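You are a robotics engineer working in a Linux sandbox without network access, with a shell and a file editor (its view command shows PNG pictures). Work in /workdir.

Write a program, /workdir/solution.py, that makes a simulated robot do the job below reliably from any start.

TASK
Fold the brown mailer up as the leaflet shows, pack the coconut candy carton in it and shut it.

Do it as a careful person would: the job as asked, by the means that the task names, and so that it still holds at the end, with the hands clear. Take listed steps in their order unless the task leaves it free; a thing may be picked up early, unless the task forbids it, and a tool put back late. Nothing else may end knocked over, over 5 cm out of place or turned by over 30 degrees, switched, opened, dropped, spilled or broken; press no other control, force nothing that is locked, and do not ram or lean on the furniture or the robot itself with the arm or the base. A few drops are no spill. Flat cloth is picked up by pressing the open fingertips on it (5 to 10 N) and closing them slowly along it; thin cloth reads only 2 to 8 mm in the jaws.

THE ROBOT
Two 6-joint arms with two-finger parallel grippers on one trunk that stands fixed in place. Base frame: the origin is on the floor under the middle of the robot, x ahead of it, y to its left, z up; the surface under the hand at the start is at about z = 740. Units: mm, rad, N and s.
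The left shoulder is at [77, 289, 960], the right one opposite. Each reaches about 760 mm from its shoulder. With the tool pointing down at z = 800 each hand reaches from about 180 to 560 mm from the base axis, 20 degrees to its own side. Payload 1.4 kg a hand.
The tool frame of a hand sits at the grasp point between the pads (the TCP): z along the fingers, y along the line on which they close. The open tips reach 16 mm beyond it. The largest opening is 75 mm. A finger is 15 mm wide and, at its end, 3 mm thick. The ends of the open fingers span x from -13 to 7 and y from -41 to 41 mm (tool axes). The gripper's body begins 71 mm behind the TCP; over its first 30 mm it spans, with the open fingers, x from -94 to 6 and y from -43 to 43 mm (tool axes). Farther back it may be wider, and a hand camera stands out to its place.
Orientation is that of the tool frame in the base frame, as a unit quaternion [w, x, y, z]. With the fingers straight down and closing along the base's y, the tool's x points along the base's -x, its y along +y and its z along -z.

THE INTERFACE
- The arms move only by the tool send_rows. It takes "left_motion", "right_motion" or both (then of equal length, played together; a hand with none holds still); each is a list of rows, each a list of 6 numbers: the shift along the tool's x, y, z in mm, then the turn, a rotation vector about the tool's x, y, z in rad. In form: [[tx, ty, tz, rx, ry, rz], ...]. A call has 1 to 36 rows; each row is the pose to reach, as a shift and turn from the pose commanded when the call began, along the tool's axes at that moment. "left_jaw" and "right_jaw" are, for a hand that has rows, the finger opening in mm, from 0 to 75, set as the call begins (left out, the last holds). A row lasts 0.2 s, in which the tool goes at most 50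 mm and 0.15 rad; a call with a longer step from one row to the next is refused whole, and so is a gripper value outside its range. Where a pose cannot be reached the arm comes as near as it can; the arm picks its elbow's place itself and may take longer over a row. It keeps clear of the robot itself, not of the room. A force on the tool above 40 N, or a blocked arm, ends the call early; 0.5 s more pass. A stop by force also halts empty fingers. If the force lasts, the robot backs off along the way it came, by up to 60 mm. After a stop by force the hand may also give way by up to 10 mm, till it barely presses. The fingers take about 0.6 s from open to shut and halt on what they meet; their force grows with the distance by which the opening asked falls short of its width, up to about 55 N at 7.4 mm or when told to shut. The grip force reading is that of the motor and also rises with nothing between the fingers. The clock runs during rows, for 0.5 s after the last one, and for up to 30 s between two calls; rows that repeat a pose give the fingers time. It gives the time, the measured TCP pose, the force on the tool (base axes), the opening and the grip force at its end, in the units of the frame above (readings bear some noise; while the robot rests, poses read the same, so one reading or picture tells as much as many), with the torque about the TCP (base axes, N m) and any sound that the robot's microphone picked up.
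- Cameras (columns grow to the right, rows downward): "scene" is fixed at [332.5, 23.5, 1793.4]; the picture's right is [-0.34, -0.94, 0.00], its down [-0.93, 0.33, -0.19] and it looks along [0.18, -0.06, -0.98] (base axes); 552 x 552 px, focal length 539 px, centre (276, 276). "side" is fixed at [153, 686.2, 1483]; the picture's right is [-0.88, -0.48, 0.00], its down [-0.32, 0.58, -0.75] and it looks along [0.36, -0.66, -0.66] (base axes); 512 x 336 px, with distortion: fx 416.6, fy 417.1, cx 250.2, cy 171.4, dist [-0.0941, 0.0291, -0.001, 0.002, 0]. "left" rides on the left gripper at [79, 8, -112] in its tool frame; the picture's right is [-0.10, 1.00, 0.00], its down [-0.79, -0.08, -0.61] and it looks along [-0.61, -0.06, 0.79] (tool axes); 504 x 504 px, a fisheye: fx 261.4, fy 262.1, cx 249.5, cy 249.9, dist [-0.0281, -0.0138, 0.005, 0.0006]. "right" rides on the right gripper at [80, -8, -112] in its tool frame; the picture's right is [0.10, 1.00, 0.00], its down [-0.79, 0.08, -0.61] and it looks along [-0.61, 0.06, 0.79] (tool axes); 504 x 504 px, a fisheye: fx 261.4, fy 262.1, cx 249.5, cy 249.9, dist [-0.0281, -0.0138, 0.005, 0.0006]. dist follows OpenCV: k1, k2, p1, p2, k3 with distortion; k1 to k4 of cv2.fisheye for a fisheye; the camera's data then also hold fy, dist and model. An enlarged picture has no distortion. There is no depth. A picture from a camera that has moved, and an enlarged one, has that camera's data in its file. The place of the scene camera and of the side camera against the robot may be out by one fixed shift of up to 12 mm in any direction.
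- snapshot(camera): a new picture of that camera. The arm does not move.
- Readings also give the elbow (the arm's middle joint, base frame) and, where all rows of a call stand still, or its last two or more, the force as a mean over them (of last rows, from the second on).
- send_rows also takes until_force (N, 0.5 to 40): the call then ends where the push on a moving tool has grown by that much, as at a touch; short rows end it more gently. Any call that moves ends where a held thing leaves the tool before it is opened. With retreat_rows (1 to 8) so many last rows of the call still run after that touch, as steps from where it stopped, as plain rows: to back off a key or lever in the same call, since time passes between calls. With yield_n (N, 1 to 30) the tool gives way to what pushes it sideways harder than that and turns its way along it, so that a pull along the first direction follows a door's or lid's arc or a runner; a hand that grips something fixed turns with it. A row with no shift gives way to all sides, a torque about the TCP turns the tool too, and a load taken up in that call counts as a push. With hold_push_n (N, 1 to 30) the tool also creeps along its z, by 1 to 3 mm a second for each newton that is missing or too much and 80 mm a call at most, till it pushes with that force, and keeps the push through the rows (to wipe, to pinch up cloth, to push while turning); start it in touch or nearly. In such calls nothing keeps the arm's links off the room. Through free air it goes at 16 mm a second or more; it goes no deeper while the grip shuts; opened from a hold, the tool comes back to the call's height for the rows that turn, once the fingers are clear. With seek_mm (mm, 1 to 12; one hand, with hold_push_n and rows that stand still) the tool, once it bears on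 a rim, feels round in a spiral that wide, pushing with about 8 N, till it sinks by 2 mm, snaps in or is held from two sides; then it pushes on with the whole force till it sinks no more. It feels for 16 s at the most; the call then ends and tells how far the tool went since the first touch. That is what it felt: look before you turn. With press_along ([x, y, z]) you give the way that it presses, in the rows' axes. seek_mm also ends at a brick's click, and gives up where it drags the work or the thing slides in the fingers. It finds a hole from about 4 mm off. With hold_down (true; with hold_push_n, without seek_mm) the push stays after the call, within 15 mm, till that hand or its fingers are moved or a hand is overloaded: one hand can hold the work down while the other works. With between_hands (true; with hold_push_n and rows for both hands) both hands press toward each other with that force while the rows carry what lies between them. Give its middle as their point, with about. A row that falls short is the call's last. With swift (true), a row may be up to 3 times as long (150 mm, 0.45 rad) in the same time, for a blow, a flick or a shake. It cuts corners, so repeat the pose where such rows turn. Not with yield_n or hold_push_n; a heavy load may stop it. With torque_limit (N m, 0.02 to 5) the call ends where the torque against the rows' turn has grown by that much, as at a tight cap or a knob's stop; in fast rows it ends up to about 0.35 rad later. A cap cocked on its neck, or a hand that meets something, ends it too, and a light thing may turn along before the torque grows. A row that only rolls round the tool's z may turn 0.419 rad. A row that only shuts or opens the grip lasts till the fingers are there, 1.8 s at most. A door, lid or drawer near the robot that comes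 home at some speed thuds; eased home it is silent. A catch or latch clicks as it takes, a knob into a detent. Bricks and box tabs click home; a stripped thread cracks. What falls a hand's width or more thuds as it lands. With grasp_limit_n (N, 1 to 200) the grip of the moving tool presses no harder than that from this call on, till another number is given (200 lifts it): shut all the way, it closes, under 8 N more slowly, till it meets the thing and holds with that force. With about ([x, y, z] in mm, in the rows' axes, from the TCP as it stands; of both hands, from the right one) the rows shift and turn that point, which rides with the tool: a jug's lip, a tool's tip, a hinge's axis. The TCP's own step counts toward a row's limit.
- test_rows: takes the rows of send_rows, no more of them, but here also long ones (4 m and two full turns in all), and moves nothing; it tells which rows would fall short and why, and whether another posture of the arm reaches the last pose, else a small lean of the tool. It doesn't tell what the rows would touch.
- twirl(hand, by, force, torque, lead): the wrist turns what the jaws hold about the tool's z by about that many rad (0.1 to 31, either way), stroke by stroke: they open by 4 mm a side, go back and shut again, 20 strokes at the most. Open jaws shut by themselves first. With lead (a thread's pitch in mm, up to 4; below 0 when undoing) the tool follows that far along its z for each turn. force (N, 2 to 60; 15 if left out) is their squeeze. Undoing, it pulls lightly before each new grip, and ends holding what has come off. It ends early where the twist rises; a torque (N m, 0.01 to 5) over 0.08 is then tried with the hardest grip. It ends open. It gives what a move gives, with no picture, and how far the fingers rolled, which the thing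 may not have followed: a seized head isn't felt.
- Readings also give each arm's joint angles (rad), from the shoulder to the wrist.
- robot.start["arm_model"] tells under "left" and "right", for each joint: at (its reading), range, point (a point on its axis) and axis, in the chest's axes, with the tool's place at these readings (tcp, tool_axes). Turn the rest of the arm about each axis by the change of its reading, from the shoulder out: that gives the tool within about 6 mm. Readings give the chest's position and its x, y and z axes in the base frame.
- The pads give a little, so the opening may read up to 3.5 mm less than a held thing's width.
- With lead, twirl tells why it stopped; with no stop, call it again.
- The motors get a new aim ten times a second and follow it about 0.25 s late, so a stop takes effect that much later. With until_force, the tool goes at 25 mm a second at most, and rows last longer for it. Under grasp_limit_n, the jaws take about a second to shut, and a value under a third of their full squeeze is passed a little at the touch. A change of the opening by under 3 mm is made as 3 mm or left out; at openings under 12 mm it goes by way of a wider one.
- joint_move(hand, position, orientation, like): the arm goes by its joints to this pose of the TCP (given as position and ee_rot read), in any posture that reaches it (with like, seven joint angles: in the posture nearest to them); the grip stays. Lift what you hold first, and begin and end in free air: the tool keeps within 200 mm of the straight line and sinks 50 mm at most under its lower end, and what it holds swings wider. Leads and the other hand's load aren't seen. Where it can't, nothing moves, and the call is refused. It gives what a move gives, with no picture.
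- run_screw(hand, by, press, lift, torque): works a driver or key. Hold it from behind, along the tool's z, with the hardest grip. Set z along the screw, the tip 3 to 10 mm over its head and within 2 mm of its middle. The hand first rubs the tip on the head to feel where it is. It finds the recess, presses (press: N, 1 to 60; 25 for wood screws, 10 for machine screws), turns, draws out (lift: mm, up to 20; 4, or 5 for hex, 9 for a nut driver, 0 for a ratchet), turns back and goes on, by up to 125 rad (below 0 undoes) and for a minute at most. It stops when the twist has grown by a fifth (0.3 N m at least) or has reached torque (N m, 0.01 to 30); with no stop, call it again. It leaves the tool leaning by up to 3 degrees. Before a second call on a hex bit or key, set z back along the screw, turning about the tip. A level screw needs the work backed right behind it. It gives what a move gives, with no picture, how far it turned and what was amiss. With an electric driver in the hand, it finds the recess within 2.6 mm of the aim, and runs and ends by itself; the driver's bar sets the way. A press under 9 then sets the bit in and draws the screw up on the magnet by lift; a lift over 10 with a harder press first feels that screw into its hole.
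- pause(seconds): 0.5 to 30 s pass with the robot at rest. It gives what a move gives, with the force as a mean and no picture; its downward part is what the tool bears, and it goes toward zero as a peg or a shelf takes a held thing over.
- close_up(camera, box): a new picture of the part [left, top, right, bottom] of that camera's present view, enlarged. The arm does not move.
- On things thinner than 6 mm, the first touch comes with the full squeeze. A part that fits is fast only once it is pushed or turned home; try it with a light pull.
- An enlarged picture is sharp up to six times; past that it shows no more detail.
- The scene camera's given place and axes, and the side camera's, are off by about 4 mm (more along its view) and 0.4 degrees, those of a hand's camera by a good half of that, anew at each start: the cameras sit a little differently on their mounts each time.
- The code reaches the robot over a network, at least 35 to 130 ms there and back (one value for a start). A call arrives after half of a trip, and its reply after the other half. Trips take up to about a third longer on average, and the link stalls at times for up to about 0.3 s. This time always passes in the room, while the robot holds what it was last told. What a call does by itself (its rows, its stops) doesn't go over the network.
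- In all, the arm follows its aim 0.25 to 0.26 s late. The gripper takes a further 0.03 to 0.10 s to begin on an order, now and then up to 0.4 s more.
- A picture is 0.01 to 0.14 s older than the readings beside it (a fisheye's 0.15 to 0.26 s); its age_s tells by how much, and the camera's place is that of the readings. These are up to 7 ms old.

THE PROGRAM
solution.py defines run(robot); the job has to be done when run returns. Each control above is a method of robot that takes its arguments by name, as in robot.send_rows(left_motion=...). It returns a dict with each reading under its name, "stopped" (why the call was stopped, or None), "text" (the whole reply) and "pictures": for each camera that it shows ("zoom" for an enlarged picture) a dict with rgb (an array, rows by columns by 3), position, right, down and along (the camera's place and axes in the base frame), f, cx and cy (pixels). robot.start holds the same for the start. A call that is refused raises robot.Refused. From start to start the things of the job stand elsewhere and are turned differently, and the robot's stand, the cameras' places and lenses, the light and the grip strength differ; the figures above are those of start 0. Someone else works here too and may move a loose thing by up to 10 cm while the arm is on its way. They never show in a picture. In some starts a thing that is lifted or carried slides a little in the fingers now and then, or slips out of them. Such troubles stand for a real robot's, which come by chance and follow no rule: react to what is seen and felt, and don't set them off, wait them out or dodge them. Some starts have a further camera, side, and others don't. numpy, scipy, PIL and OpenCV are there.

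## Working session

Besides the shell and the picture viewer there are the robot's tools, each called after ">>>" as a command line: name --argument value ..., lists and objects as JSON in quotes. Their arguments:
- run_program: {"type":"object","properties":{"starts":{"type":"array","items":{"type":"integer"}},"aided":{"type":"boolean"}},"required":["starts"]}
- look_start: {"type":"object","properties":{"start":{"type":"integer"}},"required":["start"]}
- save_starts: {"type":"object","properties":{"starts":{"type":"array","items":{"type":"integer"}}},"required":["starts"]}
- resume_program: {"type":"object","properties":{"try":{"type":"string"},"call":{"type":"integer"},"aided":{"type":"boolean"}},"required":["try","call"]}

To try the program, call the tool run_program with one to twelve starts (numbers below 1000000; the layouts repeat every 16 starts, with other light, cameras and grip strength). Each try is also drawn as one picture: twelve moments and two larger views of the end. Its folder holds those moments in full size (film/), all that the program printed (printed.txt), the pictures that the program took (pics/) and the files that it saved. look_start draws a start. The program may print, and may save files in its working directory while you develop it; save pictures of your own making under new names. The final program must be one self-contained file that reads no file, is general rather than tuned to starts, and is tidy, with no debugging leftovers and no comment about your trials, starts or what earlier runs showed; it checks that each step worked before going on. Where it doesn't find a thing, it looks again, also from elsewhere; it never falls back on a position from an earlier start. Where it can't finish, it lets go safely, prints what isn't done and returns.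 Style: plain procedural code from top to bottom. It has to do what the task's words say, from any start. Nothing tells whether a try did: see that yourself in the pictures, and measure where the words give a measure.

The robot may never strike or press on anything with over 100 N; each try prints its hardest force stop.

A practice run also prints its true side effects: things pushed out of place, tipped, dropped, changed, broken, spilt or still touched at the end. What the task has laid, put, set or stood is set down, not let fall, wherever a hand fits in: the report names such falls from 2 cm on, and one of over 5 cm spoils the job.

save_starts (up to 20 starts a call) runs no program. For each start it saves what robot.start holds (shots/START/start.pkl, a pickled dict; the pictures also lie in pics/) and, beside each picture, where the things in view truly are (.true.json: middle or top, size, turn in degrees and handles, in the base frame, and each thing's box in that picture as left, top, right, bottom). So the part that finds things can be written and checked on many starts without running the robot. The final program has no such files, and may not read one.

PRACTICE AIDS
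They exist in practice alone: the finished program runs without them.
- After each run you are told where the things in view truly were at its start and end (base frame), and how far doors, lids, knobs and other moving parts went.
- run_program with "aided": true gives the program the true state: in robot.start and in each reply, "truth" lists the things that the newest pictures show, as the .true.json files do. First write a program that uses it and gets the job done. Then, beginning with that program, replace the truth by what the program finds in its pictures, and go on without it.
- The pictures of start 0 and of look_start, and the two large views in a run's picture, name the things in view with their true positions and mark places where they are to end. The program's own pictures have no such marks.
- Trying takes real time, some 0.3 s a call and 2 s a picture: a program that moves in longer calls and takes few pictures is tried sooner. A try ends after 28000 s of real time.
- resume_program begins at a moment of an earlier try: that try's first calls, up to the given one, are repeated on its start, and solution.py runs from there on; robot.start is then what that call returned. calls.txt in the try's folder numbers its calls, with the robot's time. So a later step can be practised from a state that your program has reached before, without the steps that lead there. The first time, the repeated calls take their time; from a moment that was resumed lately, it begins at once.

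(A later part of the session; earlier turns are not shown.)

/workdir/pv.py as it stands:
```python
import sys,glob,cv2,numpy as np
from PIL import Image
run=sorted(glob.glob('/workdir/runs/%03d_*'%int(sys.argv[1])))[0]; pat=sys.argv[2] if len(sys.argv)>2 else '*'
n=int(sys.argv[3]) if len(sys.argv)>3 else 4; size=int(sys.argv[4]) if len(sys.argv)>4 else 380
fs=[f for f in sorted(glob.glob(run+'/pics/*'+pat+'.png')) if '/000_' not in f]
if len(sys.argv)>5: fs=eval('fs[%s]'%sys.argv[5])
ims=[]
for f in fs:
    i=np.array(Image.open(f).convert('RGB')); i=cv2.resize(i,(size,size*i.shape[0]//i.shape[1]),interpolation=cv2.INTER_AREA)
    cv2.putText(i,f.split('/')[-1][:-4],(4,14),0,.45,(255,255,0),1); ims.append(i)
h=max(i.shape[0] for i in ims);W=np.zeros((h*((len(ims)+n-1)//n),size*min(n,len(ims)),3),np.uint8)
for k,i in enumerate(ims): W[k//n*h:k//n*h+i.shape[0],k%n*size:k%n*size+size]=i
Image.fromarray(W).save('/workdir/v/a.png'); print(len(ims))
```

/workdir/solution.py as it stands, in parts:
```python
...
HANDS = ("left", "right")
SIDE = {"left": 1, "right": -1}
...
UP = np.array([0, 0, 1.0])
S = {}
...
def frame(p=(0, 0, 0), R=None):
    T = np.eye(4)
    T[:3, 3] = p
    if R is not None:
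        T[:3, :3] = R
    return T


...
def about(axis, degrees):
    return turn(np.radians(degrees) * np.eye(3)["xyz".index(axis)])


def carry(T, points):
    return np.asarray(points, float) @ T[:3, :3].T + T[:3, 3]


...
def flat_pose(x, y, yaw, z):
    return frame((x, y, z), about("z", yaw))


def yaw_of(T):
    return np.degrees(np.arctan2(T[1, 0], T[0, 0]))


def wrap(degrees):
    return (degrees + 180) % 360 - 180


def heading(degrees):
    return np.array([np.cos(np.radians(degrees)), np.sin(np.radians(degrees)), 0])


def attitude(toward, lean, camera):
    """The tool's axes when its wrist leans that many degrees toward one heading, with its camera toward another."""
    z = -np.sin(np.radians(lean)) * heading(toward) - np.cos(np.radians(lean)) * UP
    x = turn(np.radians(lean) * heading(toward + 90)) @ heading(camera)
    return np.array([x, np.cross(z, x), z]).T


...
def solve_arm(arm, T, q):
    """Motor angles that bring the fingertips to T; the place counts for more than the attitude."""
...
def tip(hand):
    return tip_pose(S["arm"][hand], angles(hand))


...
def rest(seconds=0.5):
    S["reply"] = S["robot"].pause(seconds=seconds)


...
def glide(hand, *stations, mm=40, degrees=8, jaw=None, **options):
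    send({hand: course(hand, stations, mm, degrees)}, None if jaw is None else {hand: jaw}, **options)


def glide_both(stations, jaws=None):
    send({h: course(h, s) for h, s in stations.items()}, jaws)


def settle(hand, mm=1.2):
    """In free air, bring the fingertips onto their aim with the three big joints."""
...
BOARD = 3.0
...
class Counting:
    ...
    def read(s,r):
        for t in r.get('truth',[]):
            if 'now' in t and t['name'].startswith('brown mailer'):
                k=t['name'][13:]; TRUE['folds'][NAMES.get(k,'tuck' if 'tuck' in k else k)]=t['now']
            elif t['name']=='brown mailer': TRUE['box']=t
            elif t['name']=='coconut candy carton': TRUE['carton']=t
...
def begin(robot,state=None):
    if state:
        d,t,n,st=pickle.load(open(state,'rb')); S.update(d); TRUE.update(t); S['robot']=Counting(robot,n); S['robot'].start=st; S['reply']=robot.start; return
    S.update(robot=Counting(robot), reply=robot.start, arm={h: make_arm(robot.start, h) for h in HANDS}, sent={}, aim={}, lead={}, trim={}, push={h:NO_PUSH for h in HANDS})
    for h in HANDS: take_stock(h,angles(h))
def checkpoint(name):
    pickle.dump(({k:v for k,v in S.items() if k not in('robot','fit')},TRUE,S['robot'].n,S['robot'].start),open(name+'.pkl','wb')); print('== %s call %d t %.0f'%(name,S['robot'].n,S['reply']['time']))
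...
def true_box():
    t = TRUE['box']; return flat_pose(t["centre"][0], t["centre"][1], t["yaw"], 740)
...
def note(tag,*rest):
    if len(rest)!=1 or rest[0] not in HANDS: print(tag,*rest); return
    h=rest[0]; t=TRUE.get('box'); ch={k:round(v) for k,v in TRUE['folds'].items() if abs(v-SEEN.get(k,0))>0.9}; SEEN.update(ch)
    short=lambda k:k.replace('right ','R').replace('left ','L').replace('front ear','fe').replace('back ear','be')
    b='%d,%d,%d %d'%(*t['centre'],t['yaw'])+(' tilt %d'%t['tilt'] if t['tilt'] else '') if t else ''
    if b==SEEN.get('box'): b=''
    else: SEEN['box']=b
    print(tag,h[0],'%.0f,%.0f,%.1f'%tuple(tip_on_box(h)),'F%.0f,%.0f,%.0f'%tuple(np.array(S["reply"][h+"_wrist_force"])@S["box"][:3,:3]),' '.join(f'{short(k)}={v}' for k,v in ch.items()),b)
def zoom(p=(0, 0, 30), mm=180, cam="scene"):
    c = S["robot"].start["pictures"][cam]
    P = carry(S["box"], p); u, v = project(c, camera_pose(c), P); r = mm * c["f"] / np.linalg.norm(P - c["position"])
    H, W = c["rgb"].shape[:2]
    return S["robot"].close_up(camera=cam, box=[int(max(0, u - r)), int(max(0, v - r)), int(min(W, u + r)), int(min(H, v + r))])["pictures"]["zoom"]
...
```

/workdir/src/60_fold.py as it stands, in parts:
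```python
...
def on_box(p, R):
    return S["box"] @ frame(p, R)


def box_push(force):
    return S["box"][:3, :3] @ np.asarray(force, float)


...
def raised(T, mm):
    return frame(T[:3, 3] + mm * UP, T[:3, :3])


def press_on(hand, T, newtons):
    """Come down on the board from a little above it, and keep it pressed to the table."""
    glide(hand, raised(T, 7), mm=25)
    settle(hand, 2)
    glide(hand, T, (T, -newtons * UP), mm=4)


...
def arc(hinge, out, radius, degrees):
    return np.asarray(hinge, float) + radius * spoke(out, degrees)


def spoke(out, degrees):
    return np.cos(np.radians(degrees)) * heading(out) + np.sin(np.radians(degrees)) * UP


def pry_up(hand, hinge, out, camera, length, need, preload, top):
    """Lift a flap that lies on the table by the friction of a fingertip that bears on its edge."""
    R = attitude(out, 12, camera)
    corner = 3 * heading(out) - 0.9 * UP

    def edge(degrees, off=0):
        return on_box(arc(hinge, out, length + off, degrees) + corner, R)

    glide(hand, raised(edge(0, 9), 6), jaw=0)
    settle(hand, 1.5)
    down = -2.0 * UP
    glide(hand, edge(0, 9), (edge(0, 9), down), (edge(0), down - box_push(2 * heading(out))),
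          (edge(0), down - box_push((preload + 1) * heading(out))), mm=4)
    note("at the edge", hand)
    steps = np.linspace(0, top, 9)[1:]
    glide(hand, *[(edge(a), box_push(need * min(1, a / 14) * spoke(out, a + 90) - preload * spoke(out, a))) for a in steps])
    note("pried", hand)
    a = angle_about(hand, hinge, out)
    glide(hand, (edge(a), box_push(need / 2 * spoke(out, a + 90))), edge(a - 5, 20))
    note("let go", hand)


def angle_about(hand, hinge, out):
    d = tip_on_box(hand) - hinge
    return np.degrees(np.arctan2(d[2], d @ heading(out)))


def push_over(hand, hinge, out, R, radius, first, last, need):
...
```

>>> resume_program --try "014_start11" --call 25 --aided true

```text
start 11: the program crashed; ended at 78 s after 41 calls; force stops 0; side effects: candy box is still touched; candy box flap is still touched; picture: runs/016_start11/film.png
truly, at the start (base frame, mm): brown mailer middle [443.0, 19.0, 741.0], turned -85.0 degrees; coconut candy carton middle [644.0, -161.0, 756.0], turned 1.0 degrees; brown mailer inside top [447.0, 19.0, 743.0], turned -85.0 degrees; brown mailer right front ear middle [367.0, -105.0, 741.0], turned to -0.0 degrees (shut 90.0, open 0.0); brown mailer left front ear middle [346.0, 126.0, 741.0], turned to -0.0 degrees (shut 90.0, open 0.0); brown mailer right wall top middle [456.0, -136.0, 741.0], turned to 0.0 degrees (shut 90.0, open 0.0); brown mailer right inner wall middle [459.0, -167.0, 741.0], turned to 0.0 degrees (shut 90.0, open 0.0); brown mailer left outer wall middle [432.0, 141.0, 741.0], turned to -0.0 degrees (shut 90.0, open 0.0); brown mailer right outer wall middle [454.0, -103.0, 741.0], turned to -0.0 degrees (shut 90.0, open 0.0); brown mailer left wall top middle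 [429.0, 173.0, 741.0], turned to 0.0 degrees (shut 90.0, open 0.0); brown mailer left inner wall middle [426.0, 204.0, 741.0], turned to 0.0 degrees (shut 90.0, open 0.0); brown mailer front wall middle [355.0, 11.0, 741.0], turned to -0.0 degrees (shut 90.0, open 0.0); brown mailer left back ear middle [519.0, 142.0, 741.0], turned to 0.0 degrees (shut 90.0, open 0.0); brown mailer right back ear middle [539.0, -89.0, 741.0], turned to 0.0 degrees (shut 90.0, open 0.0); brown mailer back wall middle [530.0, 26.0, 741.0], turned to -0.0 degrees (shut 90.0, open 0.0); brown mailer left lid wing middle [608.0, 137.0, 741.0], turned to 0.0 degrees (shut 90.0, open 0.0)
truly, at the end (base frame, mm): brown mailer middle [435.0, 7.0, 741.0], turned -18.0 degrees; coconut candy carton middle [644.0, -161.0, 756.0], turned 1.0 degrees; brown mailer inside top [437.0, 11.0, 743.0], turned -18.0 degrees; brown mailer tuck flap middle [513.0, 251.0, 763.0], turned to 0.4 degrees (shut 90.0, open 0.0); brown mailer back wall middle [462.0, 91.0, 743.0], turned to 3.5 degrees (shut 90.0, open 0.0); brown mailer front wall middle [409.0, -76.0, 742.0], turned to 0.0 degrees (shut 90.0, open 0.0); brown mailer lid middle [488.0, 173.0, 752.0], turned to 3.7 degrees (shut 90.0, open 0.0); brown mailer right outer wall middle [552.0, -30.0, 742.0], turned to 0.0 degrees (shut 90.0, open 0.0); brown mailer left outer wall middle [319.0, 44.0, 742.0], turned to 0.0 degrees (shut 90.0, open 0.0); brown mailer right back ear middle [572.0, 55.0, 743.0], turned to 0.1 degrees (shut 90.0, open 0.0); brown mailer left back ear middle [351.0, 125.0, 743.0], turned to 0.0 degrees (shut 90.0, open 0.0); brown mailer right front ear middle [520.0, -110.0, 742.0], turned to 0.0 degrees (shut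 90.0, open 0.0); brown mailer left lid wing middle [390.0, 205.0, 752.0], turned to 0.1 degrees (shut 90.0, open 0.0); brown mailer left front ear middle [299.0, -40.0, 742.0], turned to 0.0 degrees (shut 90.0, open 0.0); brown mailer right lid wing middle [587.0, 143.0, 752.0], turned to 0.1 degrees (shut 90.0, open 0.0); brown mailer right wall top middle [583.0, -39.0, 742.0], turned to -0.0 degrees (shut 90.0, open 0.0)
truly, parts that move: brown mailer right front ear turns from 90 (shut) to 0 (open) degrees: -0 at the start, -0 to -0 on the way, 0 at the end; brown mailer left front ear turns from 90 (shut) to 0 (open) degrees: -0 at the start, -0 to -0 on the way, 0 at the end; brown mailer right wall top turns from 90 (shut) to 0 (open) degrees: 0 at the start, 0 to 0 on the way, -0 at the end; brown mailer right inner wall turns from 90 (shut) to 0 (open) degrees: 0 at the start, 0 to 0 on the way, -0 at the end; brown mailer left outer wall turns from 90 (shut) to 0 (open) degrees: -0 at the start, -0 to -0 on the way, 0 at the end; brown mailer right outer wall turns from 90 (shut) to 0 (open) degrees: -0 at the start, -0 to -0 on the way, 0 at the end; brown mailer left wall top turns from 90 (shut) to 0 (open) degrees: 0 at the start, 0 to 0 on the way, -0 at the end; brown mailer left inner wall turns from 90 (shut) to 0 (open) degrees: 0 at the start, 0 to 0 on the way, 0 at the end
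hold r 1,13,-0.6 F-3,-2,9  436,9,741 -17
-- 0 12 4
 table 0.6 l -2,292,-1.9 F1,1,4  
 edge 284 l -2,281,0.0 F9,10,0  435,9,741 -17
  a 1 l -3,282,4.7 F-1,4,-2  
  a 3 l -2,282,12.5 F1,4,-2 back=2 lid=2 
  a 6 l -1,280,25.0 F1,5,-3 back=4 lid=4 
  a 9 l -2,278,35.4 F0,4,-2 back=5 lid=5 
  2s l -2,278,37.5 F-0,6,-2 tuck=1 
-- 24 12 4
 table 3.1 l -3,279,1.5 F-2,-2,2 back=0 lid=0 
 edge 270 l -3,267,3.3 F1,6,-1  
  a 1 l -3,267,9.0 F-0,4,-3  435,8,741 -17
  a 3 l -3,267,16.4 F2,5,-3 back=2 lid=2 
  a 6 l -3,265,32.1 F3,6,-2 back=4 lid=4 
  a 9 l -3,264,39.0 F0,5,-3 back=5 lid=5 
  2s l -3,264,41.0 F-1,6,-3  
-- 24 28 4
 table 7.0 l 4,281,5.0 F5,3,9 back=0 lid=0 
 edge 271 l 3,268,7.0 F3,7,1  
  a 1 l 3,268,12.5 F-1,5,-1  435,8,741 -18
  a 3 l 4,267,29.7 F-4,2,0 back=3 lid=3 435,7,741 -18
  a 6 l 3,266,32.1 F-2,4,-2  
Traceback (most recent call last):
  File "solution.py", line 644, in run
    glide(hand,(edge(a),box_push(1.4*min(1,a/14)*spoke(out,a+90)-P*spoke(out,a)))); note('  a %d'%a,hand)
    ~~~~~^^^^^^^^^^^^^^^^^^^^^^^^^^^^^^^^^^^^^^^^^^^^^^^^^^^^^^^^^^^^^^^^^^^^^^^^^
  File "solution.py", line 275, in glide
    send({hand: course(hand, stations, mm, degrees)}, None if jaw is None else {hand: jaw}, **options)
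                ~~~~~~^^^^^^^^^^^^^^^^^^^^^^^^^^^^^
  File "solution.py", line 264, in course
    raise Failed(f"the {hand} hand cannot reach {blend(A, B, k / n)[:3, 3].round()}")
<run_path>.Failed: the left hand cannot reach [514. 265. 782.]
```

```bash
cd /workdir; head -12 runs/016*/printed.txt; python3 pv.py 16 zoom 5 300
```

```text
hold r 1,13,-0.6 F-3,-2,9  436,9,741 -17
-- 0 12 4
 table 0.6 l -2,292,-1.9 F1,1,4  
 edge 284 l -2,281,0.0 F9,10,0  435,9,741 -17
  a 1 l -3,282,4.7 F-1,4,-2  
  a 3 l -2,282,12.5 F1,4,-2 back=2 lid=2 
  a 6 l -1,280,25.0 F1,5,-3 back=4 lid=4 
  a 9 l -2,278,35.4 F0,4,-2 back=5 lid=5 
  2s l -2,278,37.5 F-0,6,-2 tuck=1 
-- 24 12 4
 table 3.1 l -3,279,1.5 F-2,-2,2 back=0 lid=0 
 edge 270 l -3,267,3.3 F1,6,-1  
3
```

View /workdir/v/a.png

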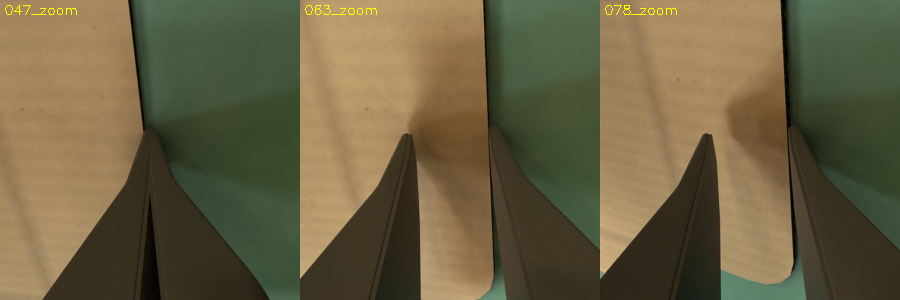

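```bash
cd /workdir
python3 - <<'E'
s=open('src/60_fold.py').read()
a=s.index('def pry_up'); b=s.index('def angle_about')
s=s[:a]+'''def pry_up(hand, hinge, out, camera, length, need, preload, top):
    """Lift a flap that lies on the table by the friction of a finger's pad that bears on its edge."""
    R = attitude(out, 15, camera)
    corner = 10 * spoke(out, 165) - 0.7 * UP

    def edge(degrees, off=0):
        return on_box(arc(hinge, out, length + off, degrees) + corner, R)

    def lifted(degrees):
        return edge(degrees), box_push(need * min(1, degrees / 14) * spoke(out, degrees + 90) - preload * spoke(out, degrees))

    glide(hand, raised(edge(0, 9), 20), raised(edge(0, 9), 6), jaw=20)
    settle(hand, 1.5)
    down = -2.5 * UP
    glide(hand, edge(0, 9), (edge(0, 9), down), (edge(0), down - box_push(2 * heading(out))),
          (edge(0), down - box_push((preload + 1) * heading(out))), mm=4)
    note("at the edge", hand)
    step = np.degrees(3 / length)
    for part in np.array_split(np.arange(3 * step, top, 2.5 * step), 4):
        glide(hand, *[lifted(a) for a in ([step, 2 * step] if part[0] == 3 * step else []) + list(part)])
        note("pried %.0f" % part[-1], hand)
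    a = angle_about(hand, hinge, out)
    glide(hand, (edge(a), box_push(need / 2 * spoke(out, a + 90))), edge(a - 8, 14))
    note("let go", hand)


'''+s[b:]
open('src/60_fold.py','w').write(s)
E
cat > src/55_place.py <<'E'


# ---------------------------------------------------------------- laying the blank where both hands can work on it

BLANK_MIDDLE = np.array([0, 70, BOARD])
SPOTS = np.array([(s * x, y, BOARD) for s in (-1, 1) for x, y in (
    (0, 255), (45, 255), (105, 187), (117, 85), (185, 28), (185, -28), (117, -85), (50, -88))], float)


def toward_shoulder(hand, p):
    d = S["arm"][hand]["point"][0] - p
    return np.degrees(np.arctan2(d[1], d[0]))


def easy_pose(hand, p, lean=25):
    """A pose with the fingertips at p and the wrist leaning toward the arm's own shoulder."""
    toward = toward_shoulder(hand, p)
    return frame(p, attitude(toward, lean, toward + SIDE[hand] * 60))


def reaches(hand, T):
    toward = toward_shoulder(hand, T[:3, 3])
    q, miss, twist = solve_arm(S["arm"][hand], T, np.radians([wrap(toward + 180), 40, 95, 35, 90, 0]))
    return miss < 1 and twist < 2 and q[2] > np.radians(35)


def slide_blank(goal):
    """One stroke of pressed fingertips that takes the flat blank toward the goal."""
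    start, end = carry(S["box"], BLANK_MIDDLE), carry(goal, BLANK_MIDDLE)
    far = np.linalg.norm(end - start) > 90
    twist = 0 if far else np.clip(wrap(yaw_of(goal) - yaw_of(S["box"])), -45, 45)

    def way(spot):
        arm = carry(S["box"], spot) - start
        return np.array([start + (end - start) * s + about("z", twist * s) @ arm for s in np.linspace(0, 1.1, 12)])

    ways = {}
    if far:
        hand = "left" if start[1] > 0 else "right"
        ways[hand] = way((0, 40, BOARD))
    for hand in () if far else HANDS:
        for w in sorted((way(spot) for spot in SPOTS), key=lambda w: -SIDE[hand] * w[:, 1].mean()):
            if w[:, 0].min() > max(S["edge"] + 12, 270) and all(reaches(hand, easy_pose(hand, p)) for p in w[[0, -1]]):
                ways[hand] = w
                break
    poses = {h: [easy_pose(h, p) for p in w] for h, w in ways.items()}
    drags = {h: 3 * np.gradient(w, axis=0) / (np.linalg.norm(np.gradient(w, axis=0), axis=1)[:, None] + 0.1) for h, w in ways.items()}
    glide_both({h: [raised(p[0], 22), raised(p[0], 6)] for h, p in poses.items()}, {h: 0 for h in poses})
    glide_both({h: [raised(p[0], 3), p[0], (p[0], -5 * UP)] + [(T, d - 5 * UP) for T, d in zip(p, drags[h])]
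                + [(p[-1], drags[h][-1] - 5 * UP)] * 2 + [p[-1], raised(p[-1], 22)] for h, p in poses.items()})
E
cat > exp.py <<'E'
def run(robot):
    begin(robot,'/workdir/runs/014_start11/turned.pkl'); S['edge']=362
    for k in range(4):
        slide_blank(flat_pose(440,0,0,740)); S['box']=true_box(); note('slid','left')
        if abs(yaw_of(S['box']))<3: break
    checkpoint('placed')
    H=frame((0,18,4),attitude(-90,40,180))
    glide_both({'left':[on_box((0,285,50),attitude(90,15,180))],'right':[raised(S['box']@H,25)]}); press_on('right',S['box']@H,14); note('hold','right')
    hinge=np.array([0,59,1.5])
    pry_up('left',hinge,90,180,222.3,1.4,4,45); rest(2); note('rest','left'); checkpoint('pried')
    zoom((0,100,50),220,'side')
E
cat src/*.py exp.py > solution.py
```

```text
(no output)
```

>>> resume_program --try "014_start11" --call 25 --aided true

```text
start 11: the program ran to its end; ended at 64 s after 18 calls; force stops 0; side effects: candy box is still touched; picture: runs/017_start11/film.png
truly, at the start (base frame, mm): brown mailer middle [443.0, 19.0, 741.0], turned -85.0 degrees; coconut candy carton middle [644.0, -161.0, 756.0], turned 1.0 degrees; brown mailer inside top [447.0, 19.0, 743.0], turned -85.0 degrees; brown mailer right front ear middle [367.0, -105.0, 741.0], turned to -0.0 degrees (shut 90.0, open 0.0); brown mailer left front ear middle [346.0, 126.0, 741.0], turned to -0.0 degrees (shut 90.0, open 0.0); brown mailer right wall top middle [456.0, -136.0, 741.0], turned to 0.0 degrees (shut 90.0, open 0.0); brown mailer right inner wall middle [459.0, -167.0, 741.0], turned to 0.0 degrees (shut 90.0, open 0.0); brown mailer left outer wall middle [432.0, 141.0, 741.0], turned to -0.0 degrees (shut 90.0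, open 0.0); brown mailer right outer wall middle [454.0, -103.0, 741.0], turned to -0.0 degrees (shut 90.0, open 0.0); brown mailer left wall top middle [429.0, 173.0, 741.0], turned to 0.0 degrees (shut 90.0, open 0.0); brown mailer left inner wall middle [426.0, 204.0, 741.0], turned to 0.0 degrees (shut 90.0, open 0.0); brown mailer front wall middle [355.0, 11.0, 741.0], turned to -0.0 degrees (shut 90.0, open 0.0); brown mailer left back ear middle [519.0, 142.0, 741.0], turned to 0.0 degrees (shut 90.0, open 0.0); brown mailer right back ear middle [539.0, -89.0, 741.0], turned to 0.0 degrees (shut 90.0, open 0.0); brown mailer back wall middle [530.0, 26.0, 741.0], turned to -0.0 degrees (shut 90.0, open 0.0); brown mailer left lid wing middle [608.0, 137.0, 741.0], turned to 0.0 degrees (shut 90.0, open 0.0)
truly, at the end (base frame, mm): brown mailer middle [440.0, 4.0, 741.0], turned 0.0 degrees; coconut candy carton middle [644.0, -161.0, 756.0], turned 1.0 degrees; brown mailer inside top [440.0, 8.0, 743.0], turned 0.0 degrees; brown mailer back wall middle [440.0, 92.0, 742.0], turned to 0.0 degrees (shut 90.0, open 0.0); brown mailer front wall middle [439.0, -84.0, 742.0], turned to 0.0 degrees (shut 90.0, open 0.0); brown mailer left outer wall middle [317.0, 5.0, 741.0], turned to -0.3 degrees (shut 90.0, open 0.0); brown mailer right outer wall middle [562.0, 3.0, 742.0], turned to 0.0 degrees (shut 90.0, open 0.0); brown mailer left back ear middle [324.0, 91.0, 742.0], turned to 0.0 degrees (shut 90.0, open 0.0); brown mailer right back ear middle [556.0, 90.0, 742.0], turned to 0.1 degrees (shut 90.0, open 0.0); brown mailer left front ear middle [323.0, -82.0, 742.0], turned to 0.0 degrees (shut 90.0, open 0.0); brown mailer right front ear middle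 [555.0, -84.0, 742.0], turned to 0.0 degrees (shut 90.0, open 0.0); brown mailer left wall top middle [285.0, 5.0, 741.0], turned to -0.0 degrees (shut 90.0, open 0.0); brown mailer right wall top middle [594.0, 3.0, 742.0], turned to -0.0 degrees (shut 90.0, open 0.0); brown mailer lid middle [441.0, 178.0, 742.0], turned to -0.0 degrees (shut 90.0, open 0.0); brown mailer tuck flap middle [441.0, 261.0, 742.0], turned to -0.0 degrees (shut 90.0, open 0.0); brown mailer left inner wall middle [253.0, 5.0, 741.0], turned to -0.0 degrees (shut 90.0, open 0.0)
truly, parts that move: brown mailer right front ear turns from 90 (shut) to 0 (open) degrees: -0 at the start, -0 to -0 on the way, 0 at the end; brown mailer left front ear turns from 90 (shut) to 0 (open) degrees: -0 at the start, -0 to -0 on the way, 0 at the end; brown mailer right wall top turns from 90 (shut) to 0 (open) degrees: 0 at the start, 0 to 0 on the way, -0 at the end; brown mailer right inner wall turns from 90 (shut) to 0 (open) degrees: 0 at the start, 0 to 0 on the way, -0 at the end; brown mailer left outer wall turns from 90 (shut) to 0 (open) degrees: -0 at the start, -0.3 to -0 on the way, -0.3 at the end; brown mailer right outer wall turns from 90 (shut) to 0 (open) degrees: -0 at the start, -0 to -0 on the way, 0 at the end; brown mailer left wall top turns from 90 (shut) to 0 (open) degrees: 0 at the start, 0 to 0 on the way, -0 at the end; brown mailer left inner wall turns from 90 (shut) to 0 (open) degrees: 0 at the start, 0 to 0 on the way, -0 at the end
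slid l -50,248,26.1 F-0,1,-4  440,4,742 0
== placed call 27 t 41
hold r -1,15,-0.9 F-4,-1,13  440,4,741 0
at the edge l -1,270,3.8 F3,5,-2  
pried 12 l -1,249,54.3 F0,1,-2  
pried 24 l -2,233,93.8 F1,1,-3  
pried 35 l -2,210,130.8 F-0,2,-2  
pried 45 l -3,187,157.4 F1,1,-3  
let go l 3,220,165.9 F6,1,0  
rest l 3,222,165.9 F5,-1,1  
== pried call 42 t 64
```

```bash
cd /workdir; cat > exp.py <<'E'
def run(robot):
    begin(robot,'/workdir/runs/017_start11/placed.pkl')
    H=frame((0,18,4),attitude(-90,40,180))
    glide_both({'left':[on_box((0,285,50),attitude(90,15,180))],'right':[raised(S['box']@H,25)]}); press_on('right',S['box']@H,10); note('hold','right')
    hand='left'; hinge=np.array([0,59,1.5]); out=90
    for gap,t,D,P,x in ((20,15,2.5,4,0),(20,15,6,4,0),(20,15,6,7,10),(20,15,6,4,-20),(20,8,6,5,0),(20,28,6,5,0),(0,10,6,5,0)):
        print('--',gap,t,D,P); R=attitude(out,t,180); tr=np.radians(t); hinge[0]=x
        fw=-np.cos(tr)*heading(out)+np.sin(tr)*UP
        off=(gap/2*fw+(3*np.sin(tr)-1.5)*UP) if gap else (-3*fw+(6*np.sin(tr)-1.5)*UP)
        edge=lambda a,o=0: on_box(arc(hinge,out,222.3+o,a)+off,R)
        lifted=lambda a:(edge(a),box_push(1.4*min(1,a/14)*spoke(out,a+90)-P*spoke(out,a)))
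        glide(hand,raised(edge(0,9),15),raised(edge(0,7),5),jaw=gap); settle(hand,1.5)
        glide(hand,edge(0,7),(edge(0,7),-D*UP),mm=4); note(' table %.1f'%(off[2]+1.5),hand)
        glide(hand,(edge(0),-D*UP-box_push(.8*D*heading(out))),(edge(0),-D*UP-box_push((P+.5*D)*heading(out))),mm=4); note(' edge %.0f'%(281.3+off[1]),hand)
        glide(hand,lifted(0),lifted(.7),lifted(1.5)); note('  a 1.5',hand)
        glide(hand,*[lifted(a) for a in (3,5,7,9,11)]); note('  a 11',hand)
        glide(hand,edge(11),edge(9,20))
E
cat src/*.py exp.py > solution.py
```

```text
(no output)
```

>>> resume_program --try "017_start11" --call 27 --aided true

```text
start 11: the program ran to its end; ended at 118 s after 66 calls; force stops 0; side effects: candy box is still touched; picture: runs/018_start11/film.png
truly, at the start (base frame, mm): brown mailer middle [443.0, 19.0, 741.0], turned -85.0 degrees; coconut candy carton middle [644.0, -161.0, 756.0], turned 1.0 degrees; brown mailer inside top [447.0, 19.0, 743.0], turned -85.0 degrees; brown mailer right front ear middle [367.0, -105.0, 741.0], turned to -0.0 degrees (shut 90.0, open 0.0); brown mailer left front ear middle [346.0, 126.0, 741.0], turned to -0.0 degrees (shut 90.0, open 0.0); brown mailer right wall top middle [456.0, -136.0, 741.0], turned to 0.0 degrees (shut 90.0, open 0.0); brown mailer right inner wall middle [459.0, -167.0, 741.0], turned to 0.0 degrees (shut 90.0, open 0.0); brown mailer left outer wall middle [432.0, 141.0, 741.0], turned to -0.0 degrees (shut 90.0, open 0.0); brown mailer right outer wall middle [454.0, -103.0, 741.0], turned to -0.0 degrees (shut 90.0, open 0.0); brown mailer left wall top middle [429.0, 173.0, 741.0], turned to 0.0 degrees (shut 90.0, open 0.0);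 brown mailer left inner wall middle [426.0, 204.0, 741.0], turned to 0.0 degrees (shut 90.0, open 0.0); brown mailer front wall middle [355.0, 11.0, 741.0], turned to -0.0 degrees (shut 90.0, open 0.0); brown mailer left back ear middle [519.0, 142.0, 741.0], turned to 0.0 degrees (shut 90.0, open 0.0); brown mailer right back ear middle [539.0, -89.0, 741.0], turned to 0.0 degrees (shut 90.0, open 0.0); brown mailer back wall middle [530.0, 26.0, 741.0], turned to -0.0 degrees (shut 90.0, open 0.0); brown mailer left lid wing middle [608.0, 137.0, 741.0], turned to 0.0 degrees (shut 90.0, open 0.0)
truly, at the end (base frame, mm): brown mailer middle [442.0, -9.0, 741.0], turned 0.0 degrees; coconut candy carton middle [644.0, -161.0, 756.0], turned 1.0 degrees; brown mailer inside top [442.0, -5.0, 743.0], turned 0.0 degrees; brown mailer back wall middle [442.0, 79.0, 742.0], turned to 0.1 degrees (shut 90.0, open 0.0); brown mailer tuck flap middle [442.0, 248.0, 742.0], turned to 0.9 degrees (shut 90.0, open 0.0); brown mailer front wall middle [442.0, -97.0, 742.0], turned to 0.0 degrees (shut 90.0, open 0.0); brown mailer left outer wall middle [319.0, -9.0, 742.0], turned to 0.1 degrees (shut 90.0, open 0.0); brown mailer right outer wall middle [564.0, -9.0, 742.0], turned to 0.0 degrees (shut 90.0, open 0.0); brown mailer left back ear middle [326.0, 77.0, 742.0], turned to 0.0 degrees (shut 90.0, open 0.0); brown mailer right back ear middle [558.0, 77.0, 742.0], turned to 0.0 degrees (shut 90.0, open 0.0); brown mailer left front ear middle [326.0, -96.0, 742.0], turned to 0.0 degrees (shut 90.0, open 0.0); brown mailer right front ear middle [558.0, -96.0, 742.0], turned to 0.1 degrees (shut 90.0, open 0.0); brown mailer left wall top middle [287.0, -9.0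, 742.0], turned to -0.0 degrees (shut 90.0, open 0.0); brown mailer lid middle [442.0, 165.0, 742.0], turned to -0.1 degrees (shut 90.0, open 0.0); brown mailer right wall top middle [596.0, -9.0, 742.0], turned to -0.0 degrees (shut 90.0, open 0.0); brown mailer left lid wing middle [338.0, 166.0, 742.0], turned to 0.4 degrees (shut 90.0, open 0.0)
truly, parts that move: brown mailer right front ear turns from 90 (shut) to 0 (open) degrees: -0 at the start, -0 to 0.1 on the way, 0.1 at the end; brown mailer left front ear turns from 90 (shut) to 0 (open) degrees: -0 at the start, -0 to -0 on the way, 0 at the end; brown mailer right wall top turns from 90 (shut) to 0 (open) degrees: 0 at the start, 0 to 0 on the way, -0 at the end; brown mailer right inner wall turns from 90 (shut) to 0 (open) degrees: 0 at the start, 0 to 0 on the way, -0 at the end; brown mailer left outer wall turns from 90 (shut) to 0 (open) degrees: -0 at the start, -0.3 to 0.1 on the way, 0.1 at the end; brown mailer right outer wall turns from 90 (shut) to 0 (open) degrees: -0 at the start, -0 to -0 on the way, 0 at the end; brown mailer left wall top turns from 90 (shut) to 0 (open) degrees: 0 at the start, 0 to 0 on the way, -0 at the end; brown mailer left inner wall turns from 90 (shut) to 0 (open) degrees: 0 at the start, 0 to 0 on the way, 0 at the end
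hold r -4,16,-0.3 F-1,-0,10  439,4,741 0
-- 20 15 2.5 4
 table 3.4 l -3,278,1.2 F0,0,6  
 edge 272 l -3,270,2.0 F6,7,1  
  a 1.5 l -4,270,7.9 F-0,5,-3  
  a 11 l -4,266,44.8 F-0,4,-2 back=6 lid=6 tuck=1 
-- 20 15 6 4
 table 3.4 l 1,278,1.0 F3,2,8 back=0 lid=0 
 edge 272 l 1,269,1.8 F5,8,4  440,3,741 0
  a 1.5 l 0,270,8.3 F1,4,-4  
  a 11 l 0,265,46.4 F-0,5,-3 back=6 lid=6 
-- 20 15 6 7
 table 3.4 l 10,279,0.7 F1,2,9 back=0 lid=0 
 edge 272 l 10,267,2.0 F2,10,4  
  a 1.5 l 10,259,11.3 F1,6,-3 back=1 lid=1 441,-7,741 0
  a 11 l 10,254,47.2 F-0,5,-3 back=6 lid=7 
-- 20 15 6 4
 table 3.4 l -20,282,0.7 F-1,-0,9 back=0 lid=0 
 edge 272 l -21,260,2.0 F3,5,4  
  a 1.5 l -22,261,10.4 F-1,2,-3 back=1 lid=1 
  a 11 l -19,251,49.8 F0,0,-4 lid=0 
-- 20 8 6 5
 table 1.8 l -1,280,-0.8 F1,0,9 tuck=0 
 edge 271 l -1,276,-0.6 F3,9,9  
  a 1.5 l -2,260,5.2 F0,3,-4  
  a 11 l -1,248,44.5 F0,0,-4 back=0 
-- 20 28 6 5
 table 6.1 l -1,279,3.6 F-2,1,7  
 edge 272 l -0,259,5.4 F4,7,4  441,-8,741 0
  a 1.5 l -1,260,10.1 F2,3,-2  
  a 11 l -1,242,56.4 F-0,1,-4  
-- 0 10 6 5
 table 0.5 l -3,291,-2.6 F-0,1,10  
 edge 284 l -2,287,-1.4 F3,11,7  
  a 1.5 l -4,270,3.9 F0,3,-4  442,-9,741 0
  a 11 l -4,264,41.0 F-1,1,-3 tuck=1
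```

```bash
cd /workdir; ls; wc -l src/*.py exp.py
```

```text
arm11.pkl
cal1.pkl
cal3.py
cal4.py
cal5.py
dev.py
exp.py
fr.py
geo.py
kin.py
kin_part.py
lib0.py
old
pics
pv.py
runs
shots
solution.py
src
start0
t1.py
tips.py
top.py
top2.py
v
vis0.py
  161 src/10_base.py
  132 src/20_move.py
   63 src/25_blank.py
   97 src/30_see.py
   40 src/40_calib.py
   50 src/55_place.py
   86 src/60_fold.py
   52 src/90_dev.py
   17 exp.py
  698 total
```

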